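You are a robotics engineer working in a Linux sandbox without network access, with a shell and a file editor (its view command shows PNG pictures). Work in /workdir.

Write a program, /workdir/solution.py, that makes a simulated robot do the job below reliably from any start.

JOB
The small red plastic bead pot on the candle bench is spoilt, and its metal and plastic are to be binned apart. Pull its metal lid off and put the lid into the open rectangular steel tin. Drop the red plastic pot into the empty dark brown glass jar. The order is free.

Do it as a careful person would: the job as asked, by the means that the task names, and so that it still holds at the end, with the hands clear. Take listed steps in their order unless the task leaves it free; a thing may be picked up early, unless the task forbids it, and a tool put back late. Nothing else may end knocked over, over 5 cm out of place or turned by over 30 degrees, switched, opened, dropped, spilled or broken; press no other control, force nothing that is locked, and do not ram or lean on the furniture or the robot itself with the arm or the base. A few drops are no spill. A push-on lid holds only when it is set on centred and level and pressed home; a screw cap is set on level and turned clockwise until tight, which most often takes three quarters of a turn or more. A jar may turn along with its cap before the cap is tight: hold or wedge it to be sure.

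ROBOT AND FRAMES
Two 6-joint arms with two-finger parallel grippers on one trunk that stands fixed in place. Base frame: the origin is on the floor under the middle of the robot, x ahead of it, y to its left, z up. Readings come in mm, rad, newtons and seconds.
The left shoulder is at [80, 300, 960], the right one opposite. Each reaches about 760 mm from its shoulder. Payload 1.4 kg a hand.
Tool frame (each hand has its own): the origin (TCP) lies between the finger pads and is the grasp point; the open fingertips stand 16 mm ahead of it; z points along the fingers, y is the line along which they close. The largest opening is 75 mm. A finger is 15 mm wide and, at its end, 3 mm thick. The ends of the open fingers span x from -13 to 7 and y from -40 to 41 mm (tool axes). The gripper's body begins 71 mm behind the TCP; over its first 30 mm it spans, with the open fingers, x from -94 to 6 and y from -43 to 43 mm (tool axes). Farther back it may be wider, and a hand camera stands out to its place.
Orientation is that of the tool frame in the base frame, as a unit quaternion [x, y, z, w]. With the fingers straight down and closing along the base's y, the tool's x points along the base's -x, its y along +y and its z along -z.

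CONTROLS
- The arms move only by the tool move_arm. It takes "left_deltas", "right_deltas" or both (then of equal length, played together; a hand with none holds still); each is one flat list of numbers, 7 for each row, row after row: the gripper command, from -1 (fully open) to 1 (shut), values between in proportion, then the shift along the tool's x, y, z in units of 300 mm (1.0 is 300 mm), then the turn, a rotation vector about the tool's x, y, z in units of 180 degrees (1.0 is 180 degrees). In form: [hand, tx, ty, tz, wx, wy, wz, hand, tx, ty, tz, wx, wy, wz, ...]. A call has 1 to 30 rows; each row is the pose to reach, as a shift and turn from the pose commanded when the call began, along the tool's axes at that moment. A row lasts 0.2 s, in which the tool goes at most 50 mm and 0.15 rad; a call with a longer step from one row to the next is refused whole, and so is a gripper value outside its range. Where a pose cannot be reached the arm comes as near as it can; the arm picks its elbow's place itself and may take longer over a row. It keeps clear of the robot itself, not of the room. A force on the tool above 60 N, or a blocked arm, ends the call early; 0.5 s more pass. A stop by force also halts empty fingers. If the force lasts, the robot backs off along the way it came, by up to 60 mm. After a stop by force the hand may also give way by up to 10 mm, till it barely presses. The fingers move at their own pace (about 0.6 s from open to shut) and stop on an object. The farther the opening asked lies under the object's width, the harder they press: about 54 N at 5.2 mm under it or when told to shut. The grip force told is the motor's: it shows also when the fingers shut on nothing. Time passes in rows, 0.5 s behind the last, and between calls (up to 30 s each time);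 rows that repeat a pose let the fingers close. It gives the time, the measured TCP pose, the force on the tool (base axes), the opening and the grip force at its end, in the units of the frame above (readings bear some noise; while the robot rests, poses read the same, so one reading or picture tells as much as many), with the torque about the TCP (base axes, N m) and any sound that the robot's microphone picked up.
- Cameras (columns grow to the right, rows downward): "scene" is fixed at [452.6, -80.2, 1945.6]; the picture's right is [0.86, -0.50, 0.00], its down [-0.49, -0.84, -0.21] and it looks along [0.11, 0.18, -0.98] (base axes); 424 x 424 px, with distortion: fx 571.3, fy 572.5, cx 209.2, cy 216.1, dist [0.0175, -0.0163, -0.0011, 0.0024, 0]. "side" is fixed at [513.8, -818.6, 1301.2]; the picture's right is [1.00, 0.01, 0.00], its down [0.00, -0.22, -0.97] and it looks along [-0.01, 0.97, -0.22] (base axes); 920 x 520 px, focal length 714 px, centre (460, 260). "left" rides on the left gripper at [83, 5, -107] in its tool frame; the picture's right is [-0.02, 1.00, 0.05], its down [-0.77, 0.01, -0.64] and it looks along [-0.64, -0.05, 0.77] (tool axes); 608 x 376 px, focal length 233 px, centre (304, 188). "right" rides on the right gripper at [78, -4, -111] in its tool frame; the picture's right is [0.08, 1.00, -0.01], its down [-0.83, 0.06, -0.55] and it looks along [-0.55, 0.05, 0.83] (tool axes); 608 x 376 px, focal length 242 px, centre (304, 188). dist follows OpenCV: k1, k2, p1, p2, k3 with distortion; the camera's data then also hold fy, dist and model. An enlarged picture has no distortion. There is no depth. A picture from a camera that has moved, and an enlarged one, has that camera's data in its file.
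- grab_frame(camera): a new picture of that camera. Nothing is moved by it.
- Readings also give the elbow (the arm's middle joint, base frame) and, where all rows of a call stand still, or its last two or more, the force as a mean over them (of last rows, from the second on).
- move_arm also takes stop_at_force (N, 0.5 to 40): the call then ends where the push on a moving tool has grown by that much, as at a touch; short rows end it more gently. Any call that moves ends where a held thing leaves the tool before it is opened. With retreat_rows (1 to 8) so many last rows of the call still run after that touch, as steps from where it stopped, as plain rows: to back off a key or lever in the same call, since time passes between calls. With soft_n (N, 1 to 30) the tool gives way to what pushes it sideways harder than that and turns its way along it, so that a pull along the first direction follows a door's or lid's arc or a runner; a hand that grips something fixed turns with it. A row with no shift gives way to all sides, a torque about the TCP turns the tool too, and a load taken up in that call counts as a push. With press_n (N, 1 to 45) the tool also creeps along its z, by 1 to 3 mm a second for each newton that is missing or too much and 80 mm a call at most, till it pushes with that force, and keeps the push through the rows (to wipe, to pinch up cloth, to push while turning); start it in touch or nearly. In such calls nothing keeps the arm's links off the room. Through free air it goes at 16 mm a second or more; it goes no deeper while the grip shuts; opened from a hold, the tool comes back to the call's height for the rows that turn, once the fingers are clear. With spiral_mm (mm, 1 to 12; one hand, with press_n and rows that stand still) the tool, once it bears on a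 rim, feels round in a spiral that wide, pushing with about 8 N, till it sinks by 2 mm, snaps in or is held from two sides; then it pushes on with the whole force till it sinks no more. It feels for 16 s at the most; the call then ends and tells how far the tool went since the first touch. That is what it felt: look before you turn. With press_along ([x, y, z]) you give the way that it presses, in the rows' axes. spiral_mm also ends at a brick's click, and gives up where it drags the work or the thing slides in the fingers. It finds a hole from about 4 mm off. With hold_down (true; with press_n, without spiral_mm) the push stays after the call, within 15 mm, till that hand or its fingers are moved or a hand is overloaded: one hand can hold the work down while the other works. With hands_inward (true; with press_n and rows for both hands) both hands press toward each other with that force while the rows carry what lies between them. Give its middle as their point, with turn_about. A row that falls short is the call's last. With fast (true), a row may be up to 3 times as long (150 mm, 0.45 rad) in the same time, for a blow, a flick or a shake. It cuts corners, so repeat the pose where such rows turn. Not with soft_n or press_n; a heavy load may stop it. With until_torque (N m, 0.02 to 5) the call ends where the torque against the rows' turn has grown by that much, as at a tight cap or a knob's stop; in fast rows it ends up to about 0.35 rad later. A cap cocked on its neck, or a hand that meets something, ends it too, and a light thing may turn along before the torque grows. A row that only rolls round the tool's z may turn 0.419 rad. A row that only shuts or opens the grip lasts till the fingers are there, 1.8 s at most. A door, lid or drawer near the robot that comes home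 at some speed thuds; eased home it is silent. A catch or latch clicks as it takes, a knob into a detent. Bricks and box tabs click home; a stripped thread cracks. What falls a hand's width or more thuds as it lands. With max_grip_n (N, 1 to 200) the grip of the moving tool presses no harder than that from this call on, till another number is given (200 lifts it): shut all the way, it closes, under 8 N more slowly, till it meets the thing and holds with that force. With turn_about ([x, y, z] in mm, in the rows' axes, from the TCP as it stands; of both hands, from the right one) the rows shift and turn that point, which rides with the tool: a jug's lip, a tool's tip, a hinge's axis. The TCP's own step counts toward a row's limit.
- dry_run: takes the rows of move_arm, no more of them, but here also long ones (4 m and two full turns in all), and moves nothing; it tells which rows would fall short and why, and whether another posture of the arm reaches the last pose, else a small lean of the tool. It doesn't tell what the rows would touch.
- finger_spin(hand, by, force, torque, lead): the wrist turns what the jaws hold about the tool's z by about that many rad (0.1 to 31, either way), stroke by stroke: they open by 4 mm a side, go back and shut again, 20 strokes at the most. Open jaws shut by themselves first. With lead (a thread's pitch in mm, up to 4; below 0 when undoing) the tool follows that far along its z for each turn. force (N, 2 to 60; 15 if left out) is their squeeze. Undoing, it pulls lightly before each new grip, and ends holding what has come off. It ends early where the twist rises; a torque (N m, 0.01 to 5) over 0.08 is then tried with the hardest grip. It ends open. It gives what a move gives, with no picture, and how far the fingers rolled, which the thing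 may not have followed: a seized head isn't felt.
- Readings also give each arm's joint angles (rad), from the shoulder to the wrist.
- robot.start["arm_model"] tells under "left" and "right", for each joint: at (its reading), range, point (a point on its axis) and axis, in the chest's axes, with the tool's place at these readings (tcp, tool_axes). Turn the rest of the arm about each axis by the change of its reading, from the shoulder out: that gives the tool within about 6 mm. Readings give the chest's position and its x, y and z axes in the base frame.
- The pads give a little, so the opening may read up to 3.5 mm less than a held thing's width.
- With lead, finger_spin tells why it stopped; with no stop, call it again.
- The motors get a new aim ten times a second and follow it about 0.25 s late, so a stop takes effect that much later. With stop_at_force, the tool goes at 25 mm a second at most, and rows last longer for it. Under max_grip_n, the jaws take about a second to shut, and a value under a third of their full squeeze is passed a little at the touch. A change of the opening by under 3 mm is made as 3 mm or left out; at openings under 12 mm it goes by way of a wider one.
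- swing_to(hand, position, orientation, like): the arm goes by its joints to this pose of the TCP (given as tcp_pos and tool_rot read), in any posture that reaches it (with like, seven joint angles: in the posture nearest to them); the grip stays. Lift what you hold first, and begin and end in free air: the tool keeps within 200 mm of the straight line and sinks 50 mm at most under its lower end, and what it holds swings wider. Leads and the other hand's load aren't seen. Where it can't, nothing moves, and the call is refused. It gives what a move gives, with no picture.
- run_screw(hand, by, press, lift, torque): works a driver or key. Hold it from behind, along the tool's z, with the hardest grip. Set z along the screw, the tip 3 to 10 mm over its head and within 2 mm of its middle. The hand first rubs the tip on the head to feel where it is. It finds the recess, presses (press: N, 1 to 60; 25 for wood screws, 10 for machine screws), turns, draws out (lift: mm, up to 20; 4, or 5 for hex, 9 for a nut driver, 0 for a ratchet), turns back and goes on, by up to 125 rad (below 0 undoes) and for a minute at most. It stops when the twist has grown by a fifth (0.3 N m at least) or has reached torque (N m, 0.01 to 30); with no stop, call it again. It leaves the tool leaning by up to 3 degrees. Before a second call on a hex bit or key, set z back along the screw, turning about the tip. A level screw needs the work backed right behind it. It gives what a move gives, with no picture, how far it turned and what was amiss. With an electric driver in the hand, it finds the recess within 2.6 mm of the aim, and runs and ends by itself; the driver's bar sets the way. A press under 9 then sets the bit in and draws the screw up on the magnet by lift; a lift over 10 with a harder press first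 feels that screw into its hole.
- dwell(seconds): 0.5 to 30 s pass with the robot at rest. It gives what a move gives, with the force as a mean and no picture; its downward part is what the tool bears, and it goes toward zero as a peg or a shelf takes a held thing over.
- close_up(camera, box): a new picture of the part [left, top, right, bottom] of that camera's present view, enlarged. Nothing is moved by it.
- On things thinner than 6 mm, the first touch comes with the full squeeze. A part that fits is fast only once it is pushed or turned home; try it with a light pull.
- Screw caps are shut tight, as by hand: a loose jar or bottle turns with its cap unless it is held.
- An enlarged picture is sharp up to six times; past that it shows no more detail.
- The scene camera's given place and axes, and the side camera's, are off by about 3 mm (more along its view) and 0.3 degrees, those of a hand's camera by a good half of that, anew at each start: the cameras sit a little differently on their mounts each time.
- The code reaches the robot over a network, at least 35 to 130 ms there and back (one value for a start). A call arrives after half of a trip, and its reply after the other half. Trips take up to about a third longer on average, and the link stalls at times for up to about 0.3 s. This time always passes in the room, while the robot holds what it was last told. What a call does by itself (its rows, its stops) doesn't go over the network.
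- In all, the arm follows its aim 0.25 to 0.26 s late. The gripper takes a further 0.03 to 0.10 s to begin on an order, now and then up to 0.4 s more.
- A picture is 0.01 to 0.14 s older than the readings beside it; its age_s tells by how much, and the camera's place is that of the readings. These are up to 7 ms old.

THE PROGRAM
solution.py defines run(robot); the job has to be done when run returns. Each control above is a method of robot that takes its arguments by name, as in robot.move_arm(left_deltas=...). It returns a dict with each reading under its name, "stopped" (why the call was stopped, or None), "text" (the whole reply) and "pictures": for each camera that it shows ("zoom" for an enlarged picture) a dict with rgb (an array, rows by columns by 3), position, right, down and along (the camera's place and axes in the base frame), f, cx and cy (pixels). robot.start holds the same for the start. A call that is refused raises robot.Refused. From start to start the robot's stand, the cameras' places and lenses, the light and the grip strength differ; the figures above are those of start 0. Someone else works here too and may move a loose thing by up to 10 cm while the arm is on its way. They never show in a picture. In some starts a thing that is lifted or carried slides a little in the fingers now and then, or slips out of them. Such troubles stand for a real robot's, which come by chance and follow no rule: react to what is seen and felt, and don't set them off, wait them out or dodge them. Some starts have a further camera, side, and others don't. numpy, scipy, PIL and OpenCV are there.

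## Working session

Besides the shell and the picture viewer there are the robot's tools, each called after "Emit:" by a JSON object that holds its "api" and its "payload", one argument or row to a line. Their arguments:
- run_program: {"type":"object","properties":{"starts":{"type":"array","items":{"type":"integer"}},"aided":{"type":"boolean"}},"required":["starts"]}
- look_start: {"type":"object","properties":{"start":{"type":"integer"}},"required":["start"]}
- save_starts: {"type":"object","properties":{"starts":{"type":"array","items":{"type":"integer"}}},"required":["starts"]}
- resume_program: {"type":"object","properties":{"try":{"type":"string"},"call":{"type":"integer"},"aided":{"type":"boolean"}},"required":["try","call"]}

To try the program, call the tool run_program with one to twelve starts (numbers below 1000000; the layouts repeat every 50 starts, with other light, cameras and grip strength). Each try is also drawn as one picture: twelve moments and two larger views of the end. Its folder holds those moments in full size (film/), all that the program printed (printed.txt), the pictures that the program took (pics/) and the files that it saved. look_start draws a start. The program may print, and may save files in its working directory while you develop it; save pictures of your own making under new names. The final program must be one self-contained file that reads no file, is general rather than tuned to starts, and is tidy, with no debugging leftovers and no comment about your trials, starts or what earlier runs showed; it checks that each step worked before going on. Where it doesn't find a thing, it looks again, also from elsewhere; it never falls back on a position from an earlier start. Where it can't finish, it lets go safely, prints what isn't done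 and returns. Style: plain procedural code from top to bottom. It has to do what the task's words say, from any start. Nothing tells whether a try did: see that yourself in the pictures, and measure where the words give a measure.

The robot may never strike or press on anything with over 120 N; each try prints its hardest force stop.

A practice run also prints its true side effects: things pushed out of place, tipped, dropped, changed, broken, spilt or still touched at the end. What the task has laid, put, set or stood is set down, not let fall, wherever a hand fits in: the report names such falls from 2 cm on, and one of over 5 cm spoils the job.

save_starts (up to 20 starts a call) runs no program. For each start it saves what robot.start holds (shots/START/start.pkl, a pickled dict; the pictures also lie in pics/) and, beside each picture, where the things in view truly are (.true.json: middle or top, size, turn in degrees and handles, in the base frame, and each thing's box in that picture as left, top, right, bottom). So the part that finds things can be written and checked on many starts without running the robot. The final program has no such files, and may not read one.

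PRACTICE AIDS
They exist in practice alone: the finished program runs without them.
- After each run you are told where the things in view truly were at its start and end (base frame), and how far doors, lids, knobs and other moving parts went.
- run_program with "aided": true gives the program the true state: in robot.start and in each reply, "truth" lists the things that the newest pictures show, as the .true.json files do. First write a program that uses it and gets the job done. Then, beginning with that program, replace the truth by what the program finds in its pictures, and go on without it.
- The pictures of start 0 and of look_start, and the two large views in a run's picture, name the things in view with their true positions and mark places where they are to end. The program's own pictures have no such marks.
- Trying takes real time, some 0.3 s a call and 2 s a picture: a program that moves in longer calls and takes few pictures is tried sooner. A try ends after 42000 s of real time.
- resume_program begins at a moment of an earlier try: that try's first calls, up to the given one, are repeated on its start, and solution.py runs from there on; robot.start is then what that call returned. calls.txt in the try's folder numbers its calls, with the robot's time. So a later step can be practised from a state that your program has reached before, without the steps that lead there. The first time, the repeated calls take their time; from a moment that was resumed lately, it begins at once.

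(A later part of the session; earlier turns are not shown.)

```bash
cd /workdir; cat > dev/lib0.py <<'E'
import pickle
import numpy as np, cv2
from scipy.spatial.transform import Rotation as Ro
np.set_printoptions(precision=1,suppress=True,linewidth=160)
S={}
def ori(heading,tilt):
    h,t=np.radians([heading,tilt])
    z=np.array([np.sin(t)*np.cos(h),np.sin(t)*np.sin(h),-np.cos(t)]);y=np.array([-np.sin(h),np.cos(h),0])
    return np.c_[np.cross(y,z),y,z]
def pose(h):
    r=S['r'];return np.array(r[h+'_tcp_pos']),Ro.from_quat(r[h+'_tool_rot']).as_matrix()
def init(robot):
    S['robot']=robot;S['r']=robot.start;S['T']={};S['log']=[]
    S['cmd']={h:pose(h) for h in('left','right')};S['g']={'left':-1,'right':-1}
    upd(robot.start)
def upd(r):
    t=r.get('truth') or []
    if isinstance(t,dict): t=t['things']
    for x in t: S['T'][x['name']]=x
def tr(n): return np.array(S['T'][n]['centre'])
def go(h,p=None,R=None,g=None,step=40,hold=0,**k):
    p0,R0=S['cmd'][h]
    p=p0 if p is None else np.array(p,float);R=R0 if R is None else R
    if g is not None:S['g'][h]=g
    d=R0.T@(p-p0);w=Ro.from_matrix(R0.T@R).as_rotvec()
    n=int(max(1,np.ceil(np.linalg.norm(d)/step),np.ceil(np.linalg.norm(w)/.12)));n=min(n,30-hold)
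    rows=[]
    for i in list(range(1,n+1))+[n]*hold: rows+=[S['g'][h],*(d*i/n/300),*(w*i/n/np.pi)]
    r=S['robot'].move_arm(**{h+'_deltas':[float(x) for x in rows]},**k);S['r']=r;upd(r)
    S['cmd'][h]=(p,R);q,Q=pose(h)
    print('t%.1f'%r['t'],h,'to',p,'err',q-p,'rot',np.degrees(Ro.from_matrix(Q@R.T).as_rotvec()),'F',r[h+'_ft_force'],'open',r[h+'_opening'],r[h+'_grasp_force'],'stop',r['stopped'],list(r['pictures']))
    return r
def snap(cam,box=None,tag=''):
    r=S['robot'].grab_frame(camera=cam) if box is None else S['robot'].close_up(camera=cam,box=[int(b) for b in box])
    upd(r)
    c=dict(list(r['pictures'].values())[0]);
    S['log'].append(dict(cam=cam,tag=tag,pic=c,T=dict(S['T']),r={k:v for k,v in S['r'].items() if k!='pictures'}))
    return c
def proj(c,P):
    d=np.atleast_2d(P)-c['position']; z=d@c['along']
    return np.c_[c['cx']+c['f']*(d@c['right'])/z,c['cy']+c['f']*(d@c['down'])/z]
def zoom(cam,P,half,tag=''):
    c=snap(cam,tag=tag) if cam in('left','right') else S['robot'].start['pictures'][cam]
    u=proj(c,P)[0];s=half*c['f']/((P-c['position'])@c['along']);H,W=c['rgb'].shape[:2]
    try: return snap(cam,[max(0,u[0]-s),max(0,u[1]-s),min(W,u[0]+s),min(H,u[1]+s)],tag)
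    except S['robot'].Refused as e: print('refused',e)
def save(): pickle.dump(S['log'],open('log.pkl','wb'))
E
cat > dev/e1.py <<'E'
def run(robot):
    init(robot)
    P=tr('pot of beads');J=tr('empty candle jar');M=tr('wax mould')
    for X,s in((P,60),(J,70),(M,90)):
        c=zoom('scene',X,s);print({k:(v if k!='rgb' else v.shape) for k,v in c.items()})
    zoom('side',P,60);zoom('side',J,70)
    for h in('left','right'):
        go(h,S['cmd'][h][0]+[0,0,150])
    print(S['r']['text'])
    R=ori(-25,85)
    go('left',P-R[:,2]*70+[0,0,130],ori(-25,50))
    zoom('left',P,60)
    go('left',P-R[:,2]*70+[0,0,130],R)
    go('left',P-R[:,2]*70+[0,0,10],R)
    zoom('left',P,60)
    go('left',P-R[:,2]*40+[0,0,10],R)
    zoom('left',P,60)
    R2=ori(28,25)
    go('right',P+[0,0,120],R2)
    zoom('right',P,60)
    go('right',P+[0,0,70],R2)
    print(S['r']['text'])
    zoom('right',P,60)
    snap('side');snap('scene');zoom('side',P,150)
    save()
E
cat dev/lib0.py dev/e1.py > solution.py
```

```text
(no output)
```

Emit:
{"api": "run_program", "payload": {
  "starts": [0],
  "aided": true
}}

```text
start 0: the program ran to its end; ended at 13 s after 26 calls; force stops 0; side effects: the hand isn't clear of bead jar; picture: runs/004_start0/film.png
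truly, at the start (base frame, mm): pot of beads middle [568.0, -41.0, 920.0], turned -8.0 degrees; empty candle jar middle [729.0, 160.0, 938.0], turned -5.0 degrees; wax block middle [540.0, 300.0, 922.0], turned -21.0 degrees; grimy ring middle [691.0, -292.0, 902.0], turned 35.0 degrees; bead pot lid middle [568.0, -41.0, 945.0], turned -8.0 degrees; wax mould middle [729.0, -140.0, 925.0], turned -12.0 degrees; wicks drawer middle [623.0, 549.0, 684.0], slid to 0.0 (shut 0.0, open 400.0); wax melter temperature dial middle [753.0, 497.0, 990.0], turned to 0.0 degrees (shut 0.0, open 180.0); wax melter tap middle [700.0, 523.0, 1083.0], turned to 0.0 degrees (shut 0.0, open 90.0); scent oils drawer middle [730.0, -519.0, 684.0], slid to 0.0 (shut 0.0, open 400.0); wax blocks drawer middle [677.0, 15.0, 684.0], slid to 0.0 (shut 0.0, open 400.0)
truly, at the end (base frame, mm): pot of beads middle [568.0, -41.0, 920.0], turned -8.0 degrees; empty candle jar middle [729.0, 160.0, 938.0], turned -5.0 degrees; bead pot lid middle [568.0, -41.0, 945.0], turned -8.0 degrees; wax mould middle [729.0, -140.0, 925.0], turned -12.0 degrees; grimy ring middle [691.0, -292.0, 902.0], turned 35.0 degrees; wax blocks drawer middle [677.0, 15.0, 684.0], slid to 0.0 (shut 0.0, open 400.0); wax block middle [540.0, 300.0, 922.0], turned -21.0 degrees; ultrasonic cleaner start key middle [847.0, -378.0, 932.0], slid to -0.0 (shut 0.0, open 2.0)
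truly, parts that move: wicks drawer slides from 0 (shut) to 400 (open) mm: 0 at the start, 0 to 0 on the way, 0 at the end; wax melter temperature dial turns from 0 (shut) to 180 (open) degrees: 0 at the start, 0 to 0 on the way, 0 at the end; wax melter tap turns from 0 (shut) to 90 (open) degrees: 0 at the start, 0 to 0 on the way, 0 at the end; scent oils drawer slides from 0 (shut) to 400 (open) mm: 0 at the start, 0 to 0 on the way, 0 at the end; wax blocks drawer slides from 0 (shut) to 400 (open) mm: 0 at the start, 0 to 0 on the way, 0 at the end; ultrasonic cleaner start key slides from 0 (shut) to 2 (open) mm: -0 at the start, -0 to -0 on the way, -0 at the end
t [-0.   0.3 -0.1] F [-3.8, 0.4, -2.1] open 75.0 0.1 stop None []
t: 3.1
left_tcp_pos: [413.7, 301.0, 1013.7]
left_tool_rot: [0.001, 0.999, -0.003, 0.046]
left_ft_force: [-4.2, -0.1, -3.6]
left_moment: [-0.02, -0.46, 0.03]
left_opening: 75.0
left_grasp_force: 0.0
left_joint angles: [-0.005, 0.428, 0.0, 1.155, 1.466, 1.562, -0.007]
left_elbow: [190.0, 300.9, 1200.0]
right_tcp_pos: [395.6, -299.0, 1006.9]
right_tool_rot: [-0.003, 1.0, 0.003, -0.004]
right_ft_force: [-3.8, 0.4, -2.1]
right_moment: [-0.03, -0.04, 0.02]
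right_opening: 75.0
right_grasp_force: 0.1
right_joint angles: [0.0, 0.445, 0.0, 1.171, 1.532, 1.564, -0.005]
right_elbow: [194.1, -300.1, 1198.2]
right hand out of reach, approached as far as the arm can: row 4 (row 4: joint 4 at its end (1 is at the shoulder); short by 26.0 mm and 0.0 rad)
right joints allow a turn about the tool's z of: [2.094, -2.094]
chest position: [-0.0, -0.2, 960.0]
chest axes: [[1.0, 0.0, 0.0], [0.0, 1.0, 0.0], [0.0, 0.0, 1.0]]
t5.5 left to [ 504.8  -11.5 1056.1] err [ -1.7   0.5 -23.1] rot [-0.5  0.3  0.2] F [1.9, -0.7, 1.7] open 75.0 0.1 stop None []
t7.6 left to [ 504.8  -11.5 1056.1] err [  1.4  -0.6 -23.9] rot [-0.2  0.3 -0.2] F [3.5, -1.5, 2.6] open 75.0 0.0 stop None []
t9.0 left to [504.8 -11.5 936.1] err [ 2.4 -3.5  1.6] rot [-2.9 -2.9 -0.1] F [-0.7, 1.1, 5.4] open 75.0 0.1 stop None []
t9.9 left to [531.9 -24.2 933.5] err [-1.  -5.6  3.5] rot [-3.4 -3.2 -0.2] F [-6.8, 5.1, 4.3] open 75.0 0.1 stop None []
t11.7 right to [ 568.  -41. 1040.] err [ -81.2 -123.2  -25.2] rot [ -2.3  11.  -12.6] F [-8.7, -2.8, -4.1] open 75.0 0.0 stop None []
t12.8 right to [568. -41. 990.] err [ -89.9 -124.4  -31.5] rot [ -2.7  11.6 -12.7] F [9.1, 1.8, 2.6] open 75.0 0.0 stop None []
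t: 12.8
left_tcp_pos: [530.9, -29.7, 937.3]
left_tool_rot: [0.146, 0.695, -0.165, 0.684]
left_ft_force: [-4.6, 2.6, 4.1]
left_moment: [-0.15, -0.06, 0.02]
left_opening: 75.0
left_grasp_force: 0.0
left_joint angles: [0.675, 0.62, 0.0, 2.051, -1.091, 1.805, 0.033]
left_elbow: [194.8, 192.0, 1175.0]
right_tcp_pos: [478.1, -165.4, 958.5]
right_tool_rot: [-0.129, 0.985, 0.03, 0.112]
right_ft_force: [9.1, 1.8, 2.6]
right_moment: [0.0, 0.03, 0.07]
right_opening: 75.0
right_grasp_force: 0.0
right_joint angles: [0.298, 0.634, 0.0, 1.059, 1.216, 1.55, 0.04]
right_elbow: [229.1, -248.1, 1173.1]
right joints allow a turn about the tool's z of: [2.094, -2.094]
chest position: [-0.1, -0.2, 960.0]
chest axes: [[1.0, 0.0, 0.0001], [0.0, 1.0, 0.0], [-0.0001, 0.0, 1.0]]
```

```bash
cd /workdir; ls -R runs/004_start0 | head -80; head -c 3000 runs/004_start0/printed.txt; cat runs/004_start0/calls.txt | cut -c1-400
```

```text
runs/004_start0:
calls.txt
film
film.png
log.pkl
pics
printed.txt
solution.py

runs/004_start0/film:
00_0s.png
01_0s.png
02_6s.png
03_6s.png
04_6s.png
05_12s.png
06_12s.png
07_13s.png
08_13s.png
09_13s.png
10_13s.png
11_13s.png

runs/004_start0/pics:
000_left.json
000_left.png
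000_right.json
000_right.png
000_scene.json
000_scene.png
000_side.json
000_side.png
001_zoom.json
001_zoom.png
002_zoom.json
002_zoom.png
003_zoom.json
003_zoom.png
004_zoom.json
004_zoom.png
005_zoom.json
005_zoom.png
010_left.json
010_left.png
011_zoom.json
011_zoom.png
014_left.json
014_left.png
015_zoom.json
015_zoom.png
017_left.json
017_left.png
018_zoom.json
018_zoom.png
021_right.json
021_right.png
022_zoom.json
022_zoom.png
024_right.json
024_right.png
025_zoom.json
025_zoom.png
026_side.json
026_side.png
027_scene.json
027_scene.png
028_zoom.json
028_zoom.png
{'position': array([ 452.6,  -80.2, 1945.6]), 'right': array([ 0.9, -0.5,  0. ]), 'down': array([-0.5, -0.8, -0.2]), 'along': array([ 0.1,  0.2, -1. ]), 'f': 3617.8, 'cx': -68.2, 'cy': -233.1, 'age_s': 0.049, 'rgb': (424, 424, 3)}
{'position': array([ 452.6,  -80.2, 1945.6]), 'right': array([ 0.9, -0.5,  0. ]), 'down': array([-0.5, -0.8, -0.2]), 'along': array([ 0.1,  0.2, -1. ]), 'f': 3191.5, 'cx': -138.1, 'cy': 591.0, 'age_s': 0.052, 'rgb': (424, 424, 3)}
{'position': array([ 452.6,  -80.2, 1945.6]), 'right': array([ 0.9, -0.5,  0. ]), 'down': array([-0.5, -0.8, -0.2]), 'along': array([ 0.1,  0.2, -1. ]), 'f': 2382.7, 'cx': -412.6, 'cy': -91.2, 'age_s': 0.112, 'rgb': (424, 424, 3)}
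t1.7 left to [ 398.8  300.5 1037.2] err [ 14.9   0.7 -23.6] rot [-0.  -4.2  0.1] F [-7.9, -0.4, -5.3] open 75.0 0.1 stop None []
t3.1 right to [ 396.6 -298.9 1033.9] err [ -1.   -0.1 -27. ] rot [-0.   0.3 -0.1] F [-3.8, 0.4, -2.1] open 75.0 0.1 stop None []
t: 3.1
left_tcp_pos: [413.7, 301.0, 1013.7]
left_tool_rot: [0.001, 0.999, -0.003, 0.046]
left_ft_force: [-4.2, -0.1, -3.6]
left_moment: [-0.02, -0.46, 0.03]
left_opening: 75.0
left_grasp_force: 0.0
left_joint angles: [-0.005, 0.428, 0.0, 1.155, 1.466, 1.562, -0.007]
left_elbow: [190.0, 300.9, 1200.0]
right_tcp_pos: [395.6, -299.0, 1006.9]
right_tool_rot: [-0.003, 1.0, 0.003, -0.004]
right_ft_force: [-3.8, 0.4, -2.1]
right_moment: [-0.03, -0.04, 0.02]
right_opening: 75.0
right_grasp_force: 0.1
right_joint angles: [0.0, 0.445, 0.0, 1.171, 1.532, 1.564, -0.005]
right_elbow: [194.1, -300.1, 1198.2]
right hand out of reach, approached as far as the arm can: row 4 (row 4: joint 4 at its end (1 is at the shoulder); short by 26.0 mm and 0.0 rad)
right joints allow a turn about the tool's z of: [2.094, -2.094]
chest position: [-0.0, -0.2, 960.0]
chest axes: [[1.0, 0.0, 0.0], [0.0, 1.0, 0.0], [0.0, 0.0, 1.0]]
t5.5 left to [ 504.8  -11.5 1056.1] err [ -1.7   0.5 -23.1] rot [-0.5  0.3  0.2] F [1.9, -0.7, 1.7] open 75.0 0.1 stop None []
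t7.6 left to [ 504.8  -11.5 1056.1] err [  1.4  -0.6 -23.9] rot [-0.2  0.3 -0.2] F [3.5, -1.5, 2.6] open 75.0 0.0 stop None []
t9.0 left to [504.8 -11.5 936.1] err [ 2.4 -3.5  1.6] rot [-2.9 -2.9 -0.1] F [-0.7, 1.1, 5.4] open 75.0 0.1 stop None []
t9.9 left to [531.9 -24.2 933.5] err [-1.  -5.6  3.5] rot [-3.4 -3.2 -0.2] F [-6.8, 5.1, 4.3] open 75.0 0.1 stop None []
t11.7 right to [ 568.  -41. 1040.] err [ -81.2 -123.2  -25.2] rot [ -2.3  11.  -12.6] F [-8.7, -2.8, -4.1] open 75.0 0.0 stop None []
t12.8 right to [568. -41. 990.] err [ -89.9 -124.4  -31.5] rot [ -2.7  11.6 -12.7] F [9.1, 1.8, 2.6] open 75.0 0.0 stop None []
t: 12.8
left_tcp_pos: [530.9, -29.7, 937.3]
left_tool_rot: [0.146, 0.695, -0.165, 0.684]
left_ft_force: [-4.6, 2.6, 4.1]
left_moment: [-0.15, -0.06, 0.02]
left_opening: 75.0
left_grasp_force: 0.0
left_joint angles: [0.675, 0.62, 0.0, 2.051, -1.091, 1.805, 0.033]
left_elbow: [194.8, 192.0, 1175.0]
right_tcp_pos: [478.1, -165.4, 958.5]
right_tool_rot: [-0.129, 0.985, 0.03, 0.111 0.1 s close_up
2 0.1 s close_up
3 0.2 s close_up
4 0.2 s close_up
5 0.3 s close_up
6 1.7 s move_arm
7 3.1 s move_arm
8 5.5 s move_arm
9 5.6 s grab_frame
10 5.9 s close_up
11 7.6 s move_arm
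12 9.0 s move_arm
13 9.1 s grab_frame
14 9.1 s close_up
15 9.9 s move_arm
16 10.0 s grab_frame
17 10.0 s close_up
18 11.7 s move_arm
19 11.7 s grab_frame
20 11.8 s close_up
21 12.8 s move_arm
22 12.8 s grab_frame
23 12.9 s close_up
24 12.9 s grab_frame
25 13.0 s grab_frame
26 13.1 s close_up
```

View /workdir/runs/004_start0/film.png

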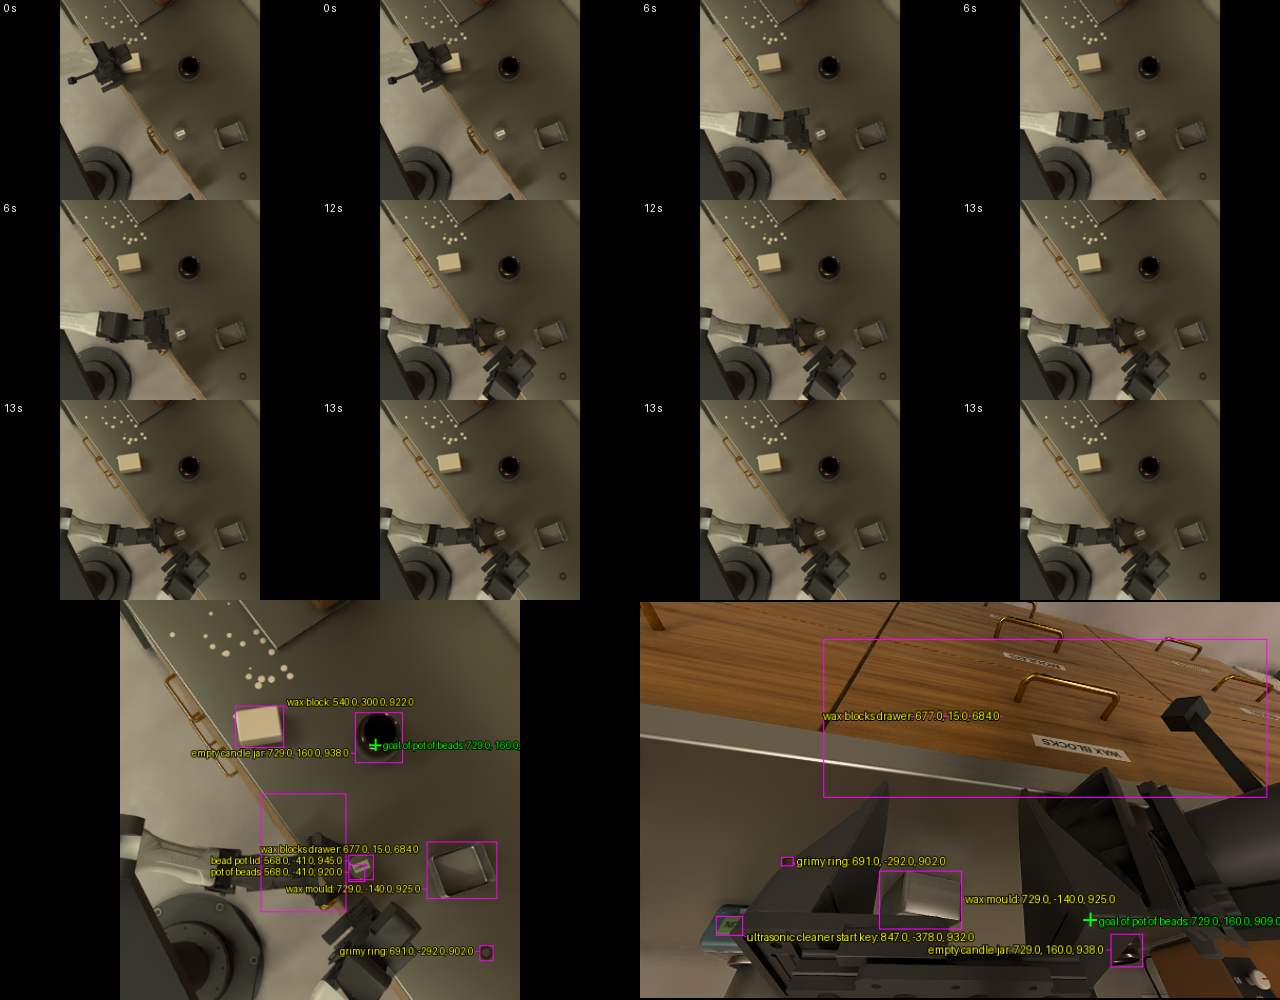

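```bash
cd /workdir; cat > dev/mont.py <<'E'
import sys,cv2,numpy as np,os
def mont(ims,W=1600,H=None,labels=None):
    rows=[];cur=[];w=0
    for i,im in enumerate(ims):
        if H: im=cv2.resize(im,(int(im.shape[1]*H/im.shape[0]),H),interpolation=cv2.INTER_AREA)
        im=np.ascontiguousarray(im).copy()
        if labels: cv2.putText(im,labels[i],(3,13),0,.45,(0,255,255),1)
        if w+im.shape[1]>W and cur: rows.append(cur);cur=[];w=0
        cur.append(im);w+=im.shape[1]
    rows.append(cur)
    Ht=sum(max(i.shape[0] for i in r) for r in rows);Wt=max(sum(i.shape[1] for i in r) for r in rows)
    o=np.zeros((Ht,Wt,3),np.uint8);y=0
    for r in rows:
        x=0
        for i in r:o[y:y+i.shape[0],x:x+i.shape[1]]=i;x+=i.shape[1]
        y+=max(i.shape[0] for i in r)
    return o
if __name__=='__main__':
    H=int(sys.argv[1]);fs=sys.argv[2:]
    cv2.imwrite('/workdir/v.png',mont([cv2.imread(f) for f in fs],H=H,labels=[os.path.basename(f)[:-4] for f in fs]))
E
cd runs/004_start0/pics; python3 /workdir/dev/mont.py 376 00[1-5]*.png 01*.png 026*.png 028*.png; python3 -c "
import cv2,glob
for f in sorted(glob.glob('*zoom.png')):print(f,cv2.imread(f).shape)"
```

```text
001_zoom.png (424, 424, 3)
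002_zoom.png (424, 424, 3)
003_zoom.png (424, 424, 3)
004_zoom.png (520, 920, 3)
005_zoom.png (520, 920, 3)
011_zoom.png (376, 608, 3)
015_zoom.png (376, 608, 3)
018_zoom.png (376, 608, 3)
022_zoom.png (376, 608, 3)
025_zoom.png (376, 608, 3)
028_zoom.png (520, 920, 3)
```

View /workdir/v.png

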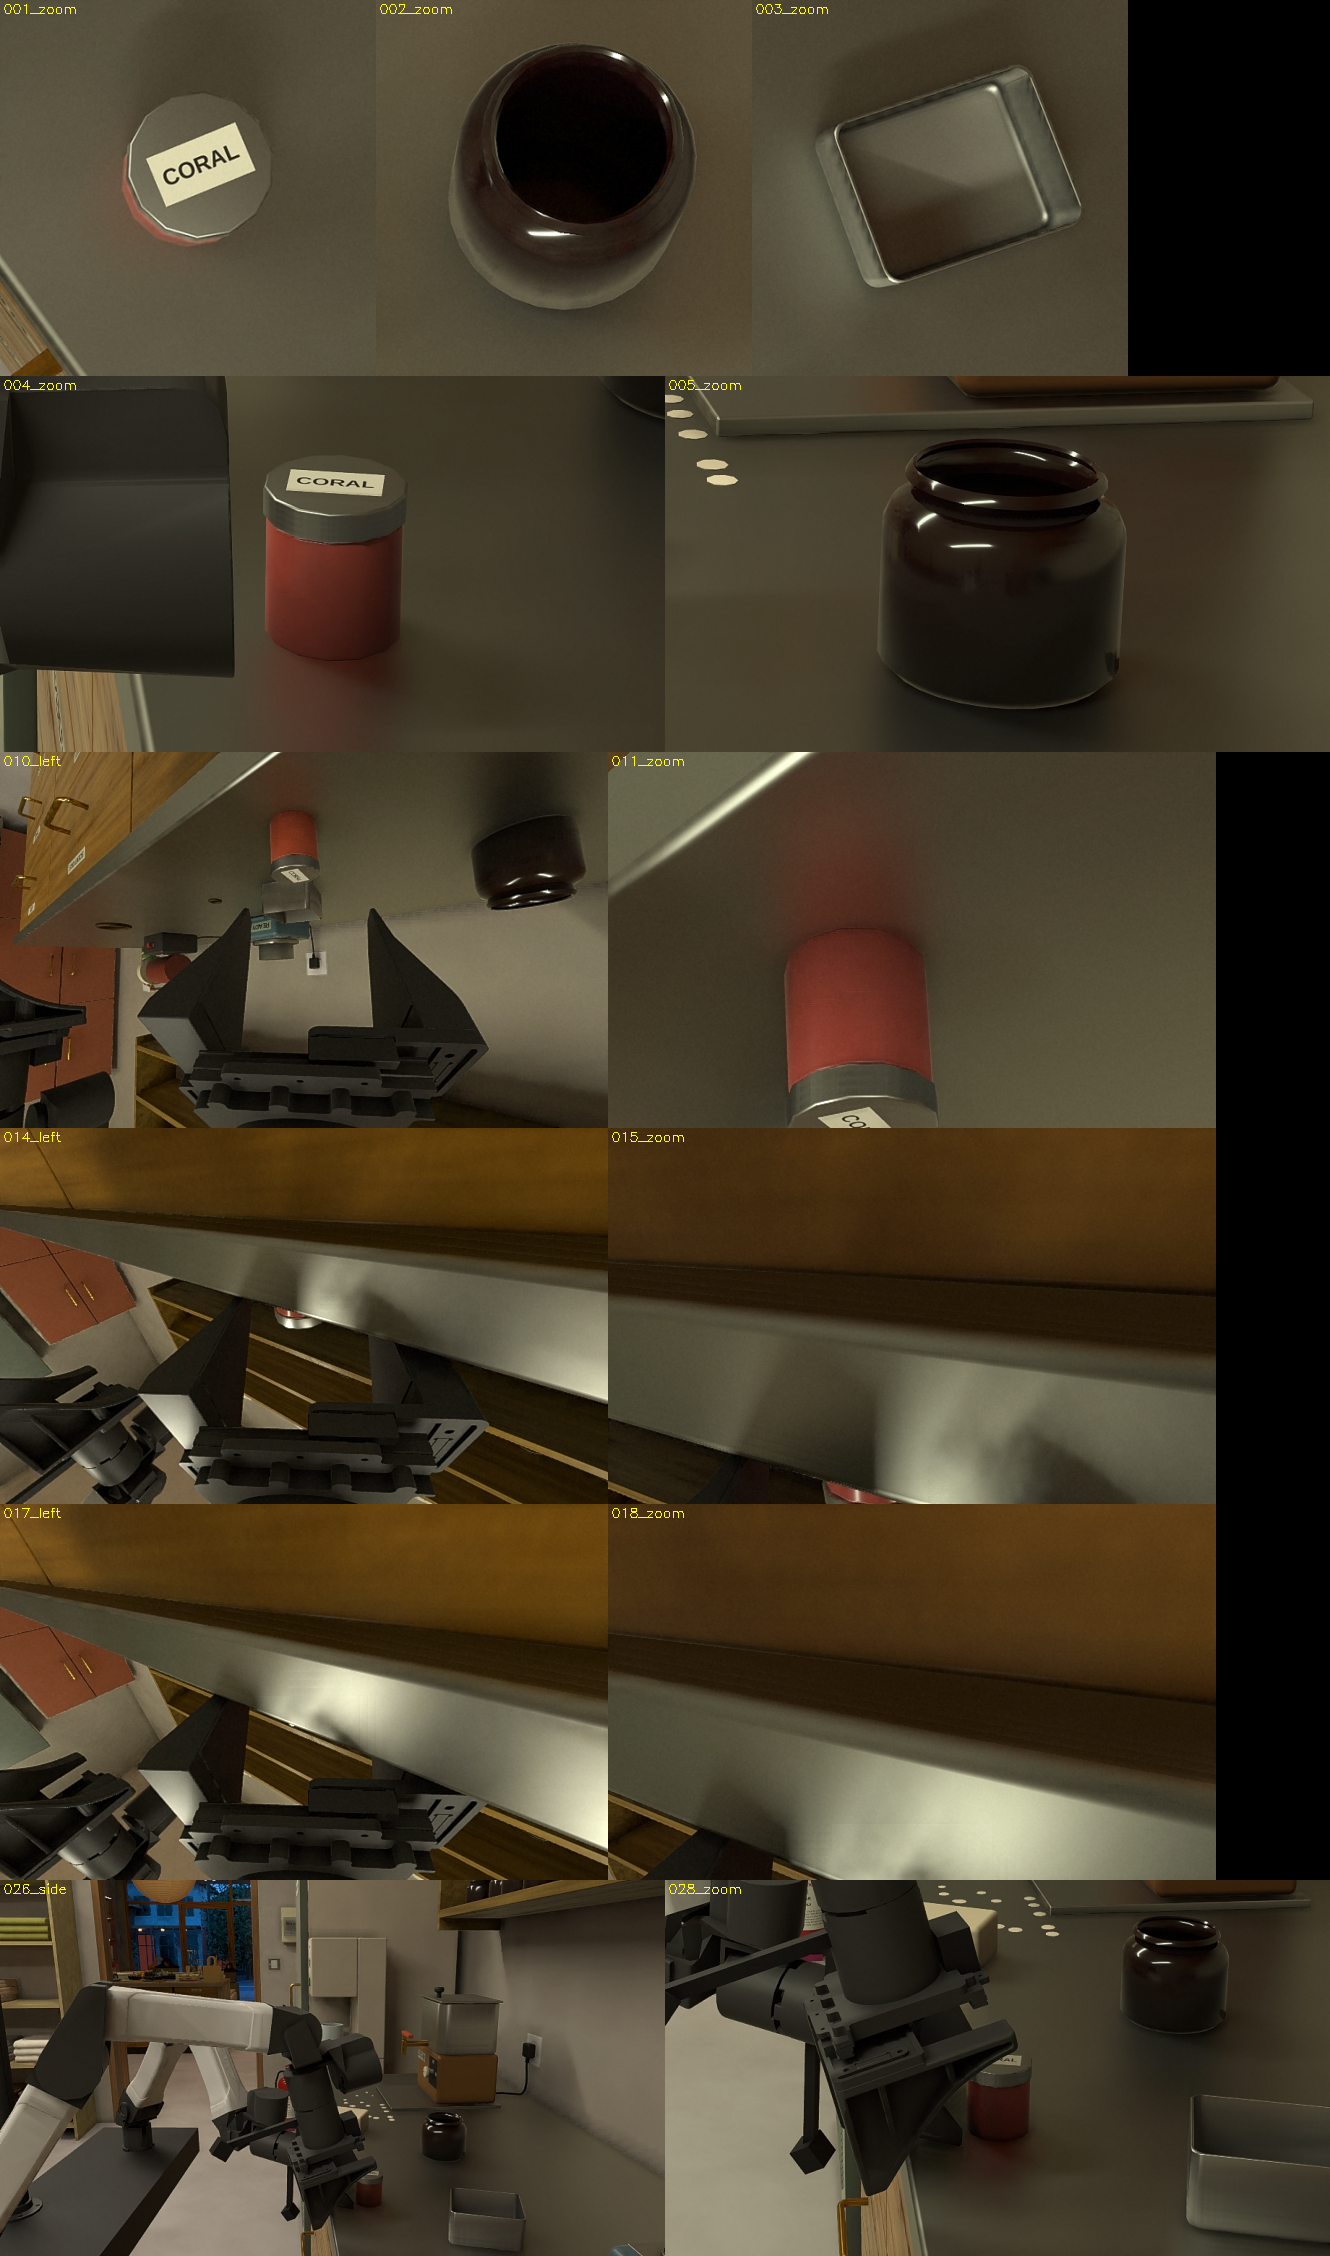

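```bash
cd /workdir; cat > dev/vis0.py <<'E'
from scipy import ndimage
UP=np.array([0,0,1.])
def unit(v): return v/np.linalg.norm(v,axis=-1,keepdims=True)
def ray(c,uv): return unit(c['along']+c['right']*(uv[0]-c['cx'])/c['f']+c['down']*(uv[1]-c['cy'])/c['f'])
def sample(img,uv): return ndimage.map_coordinates(img,[uv[...,1]-.5,uv[...,0]-.5],order=1,mode='nearest')
def redness(rgb):
    a=cv2.GaussianBlur(rgb.astype(np.float32),(0,0),.8);r,g,b=a[...,0],a[...,1],a[...,2]
    return (r-g-1.0*np.maximum(g-b,0))/(r+g+b+20)
def pot_outline(c,x,lid=True):
    C=x[:3];a=unit(np.array([x[3],x[4],100.]))
    v=c['position']-C;hz=v@a;u=v-hz*a;D=np.linalg.norm(u);u/=D;w=np.cross(a,u)
    r=21.72;lim=np.arccos(r/D)
    P=[];N=[]
    hs=np.linspace(-17,15,14)[:,None]
    for s in(-1,1):
        e=np.cos(lim)*u+s*np.sin(lim)*w
        P.append(C+r*e+hs*a);N.append(np.tile(s*a,(14,1)))
    t=np.linspace(-lim*.93,lim*.93,22)[:,None];e=np.cos(t)*u+np.sin(t)*w;tg=np.cross(a,e)
    P.append(C+r*e-20*a);N.append(tg)
    P.append(C+(22.7 if lid and hz>20 else r)*e+20*a);N.append(-tg)
    P=np.vstack(P);N=np.vstack(N);uv=proj(c,P);t=unit(proj(c,P+.1*N)-uv)
    return uv,np.c_[-t[:,1],t[:,0]]
def fit(c,feat,outline,x0,sig,widths):
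    x=np.array(x0,float);sig=np.array(sig,float);H,W=feat.shape
    k=c['f']/((x[:3]-c['position'])@c['along'])
    for wd in widths:
        uv,n=outline(c,x);s=np.arange(-wd*k-1,wd*k+1.01,.5)
        q=uv[:,None]+s[None,:,None]*n[:,None]
        g=sample(feat,q-n[:,None])-sample(feat,q+n[:,None])
        i=np.argmax(g*np.exp(-.5*(s/(wd*k+1))**2),1);j=np.arange(len(i));tg=q[j,i];st=np.maximum(g[j,i],0)
        ok=(tg>2).all(1)&(tg[:,0]<W-2)&(tg[:,1]<H-2)
        w0=np.minimum(st/(np.median(st)+1e-6),1)*ok
        for it in range(4):
            uv=outline(c,x)[0];r=((tg-uv)*n).sum(1)/k
            J=np.array([((outline(c,x+d)[0]-uv)*n).sum(1)/k/.05 for d in .05*np.eye(len(x))]).T
            w=w0/(1+(r/max(.3,wd/3))**2)**2
            x+=np.linalg.solve(J.T@(w[:,None]*J)+np.diag(1/sig**2),J.T@(w*r)+(x0-x)/sig**2)
    return x,np.mean((abs(r)<.5)&(w0>.3)),tg
def find_pot(c,P,lid=True):
    f=redness(c['rgb']);u=proj(c,P)[0];k=c['f']/((P-c['position'])@c['along'])
    Y,X=np.indices(f.shape);near=np.hypot(X-u[0],Y-u[1])<60*k
    b=cv2.blur(f,(int(25*k),int(25*k)))*near;i=np.unravel_index(np.argmax(b),b.shape)
    lab,_=ndimage.label(f>.7*b.max());m=lab==lab[i]
    uv=np.array([X[m].mean(),Y[m].mean()])+.5
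    x0=np.r_[c['position']+ray(c,uv)*np.linalg.norm(P-c['position']),0,0]
    return fit(c,f,lambda c,x:pot_outline(c,x,lid),x0,[50,50,50,10,10],[10,6,4,2,1])
E
cat > dev/t1.py <<'E'
exec(open('dev/lib0.py').read());exec(open('dev/vis0.py').read())
L=pickle.load(open('runs/004_start0/log.pkl','rb'))
o=[]
for e in L[5:7]:
    c=e['pic'];P=np.array(e['T']['pot of beads']['centre'])
    x,q,tg=find_pot(c,P);print(x-np.r_[P,0,0],q,c['position'],proj(c,P))
    im=c['rgb'][...,::-1].copy()
    for u in pot_outline(c,x)[0]:cv2.circle(im,(int(u[0]),int(u[1])),1,(0,255,0),-1)
    o.append(im)
cv2.imwrite('v.png',np.hstack(o))
E
python3 dev/t1.py
```

```text
[  3.4 -20.2  28.2  -3.4   9.9] 0.8472222222222222 [ 382.5   51.3 1038.3] [[311.8  56.4]]
[  2.1 -18.9  28.   -5.2  10.6] 0.8888888888888888 [ 382.7   51.4 1037.9] [[304.2 174.2]]
```

View /workdir/v.png

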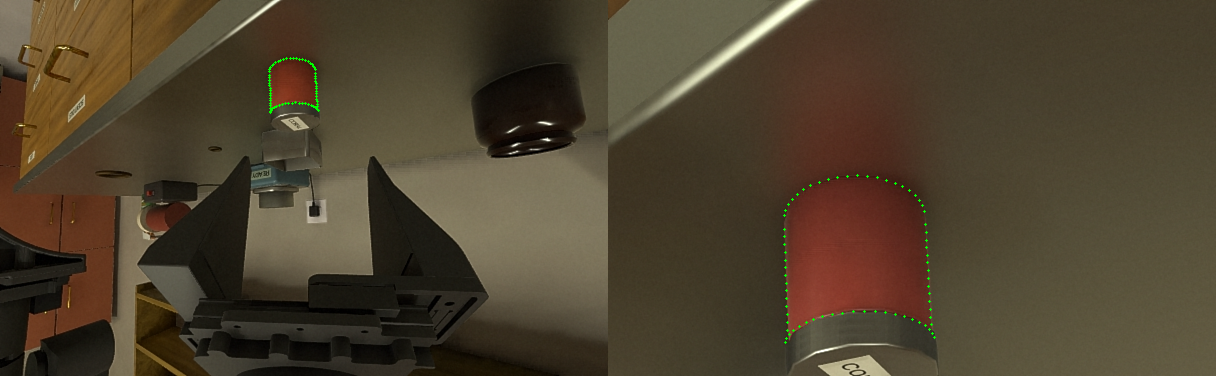

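```bash
cd /workdir; cat > dev/t2.py <<'E'
exec(open('dev/lib0.py').read());exec(open('dev/vis0.py').read())
L=pickle.load(open('runs/004_start0/log.pkl','rb'))
c=L[3]['pic'];P=np.array(L[3]['T']['pot of beads']['centre'])
x,q,_=find_pot(c,P);print('side',x-np.r_[P,0,0],q)
c=L[4]['pic'];J=np.array([729,160,900.])
im=cv2.resize((255*(c['rgb'][...,::-1]/255)**.5).astype(np.uint8),None,fx=3,fy=3,interpolation=cv2.INTER_CUBIC)
import sys
off=np.array([float(a) for a in sys.argv[1:4]])
t=np.linspace(0,2*np.pi,90)
for r,h in[(41,0),(44,4),(44,55),(41,62),(34,67),(36,72),(34,77),(31,77)]:
    for u in proj(c,J+off+np.c_[r*np.cos(t),r*np.sin(t),h+0*t])*3:cv2.circle(im,(int(u[0]),int(u[1])),2,(0,255,0),-1)
cv2.imwrite('v.png',im[180:1480,750:2050])
E
python3 dev/t2.py 0 0 0
```

```text
side [-0.2 -1.  -1.   0.  -0.2] 0.9166666666666666
```

View /workdir/v.png

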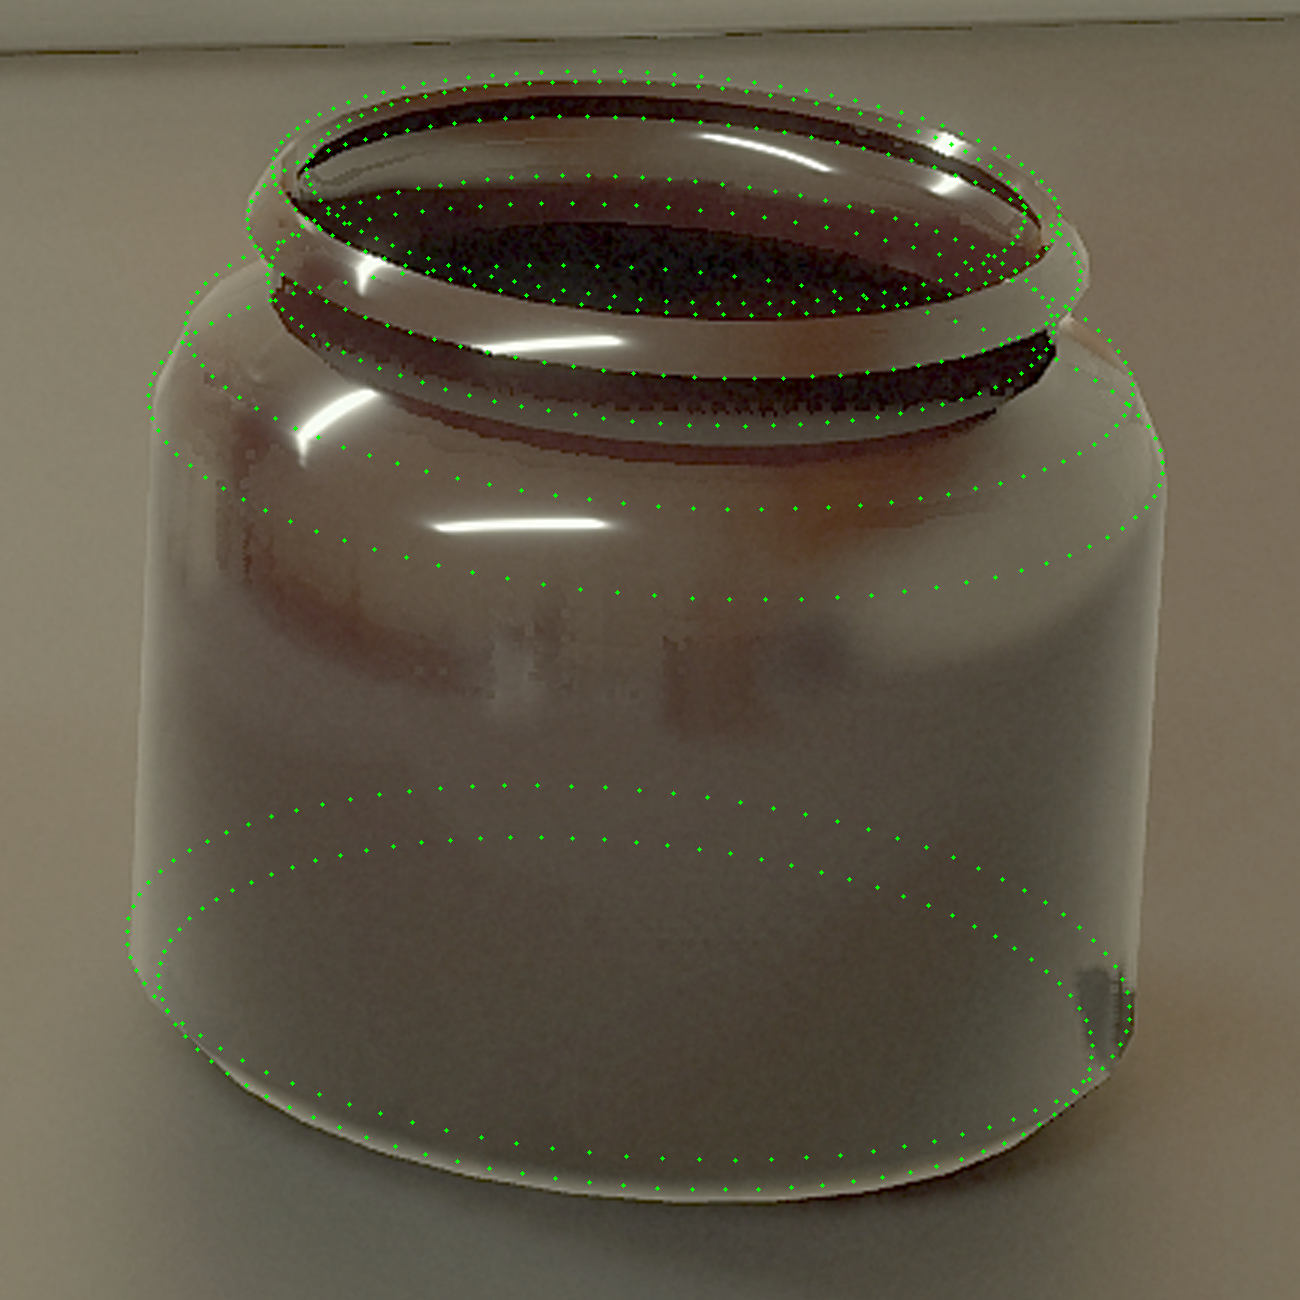

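```bash
cd /workdir; python3 - <<'E'
s=open('dev/lib0.py').read()
s=s.replace("""    print('t%.1f'%r['t']""","""    for l in r['text'].split('\\n'):
        if not l.startswith(('t:','left_','right_','chest','truth')) and 'joints allow' not in l:
            print('   !!',l[:300])
            if 'short' in l: S['cmd'][h]=(q,Q)
    if r['stopped']: S['cmd'][h]=(q,Q)
    print('t%.1f'%r['t']""").replace(",list(r['pictures']))",")")
s+='''
def fk(m,q):
    R=np.eye(3);t=np.zeros(3);ax=[];pt=[]
    for a,p,q0,qi in zip(np.array(m['axis']),np.array(m['point']),m['at'],q):
        ax.append(R@a);pt.append(R@p+t+[0,0,960])
        Q=Ro.from_rotvec(a*(qi-q0)).as_matrix();t=t+R@(p-Q@p);R=R@Q
    return R@m['tcp']+t+[0,0,960],R@np.array(m['tool_axes']).T,np.array(ax),np.array(pt)
'''
open('dev/lib0.py','w').write(s)
E
cat > dev/e2.py <<'E'
def run(robot):
    init(robot);pickle.dump(robot.start['arm_model'],open('arm.pkl','wb'))
    P=tr('pot of beads');J=tr('empty candle jar');M=tr('wax mould')
    for X,s in((P,60),(J,70),(M,90)): zoom('scene',X,s)
    for h in('left','right'):
        go(h,S['cmd'][h][0]+[0,0,100])
    home=S['cmd']['left']
    for h,poses in(('left',[(-35,45,60,110),(-35,50,10,100),(-20,60,50,95),(-25,70,60,90),(-25,80,60,75),(-25,88,70,65),(-25,80,60,75),(-25,70,60,90),(-10,60,60,100),(-50,60,60,100),(-35,30,130,100),(-35,45,60,110)]),
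                   ('right',[(25,35,90,110),(25,42,30,95),(45,42,60,95),(5,42,60,95),(25,60,60,95),(25,75,70,85),(25,42,60,70),(25,20,110,90),(25,35,90,110)])):
        for hd,tl,back,up in poses:
            d=np.array([np.cos(np.radians(hd)),np.sin(np.radians(hd)),0])
            go(h,P-back*d+[0,0,up],ori(hd,tl))
            c=snap(h);P=tr('pot of beads');print('pot',P)
            try:
                x=find_pot(c,P)[0];u=proj(c,x[:3])[0];s=45*c['f']/((x[:3]-c['position'])@c['along'])
                snap(h,[max(0,u[0]-s),max(0,u[1]-s),u[0]+s,u[1]+s],'z')
            except Exception as e: print(e)
        if h=='left': go('left',*home)
    save()
E
cat dev/lib0.py dev/vis0.py dev/e2.py > solution.py
```

```text
(no output)
```

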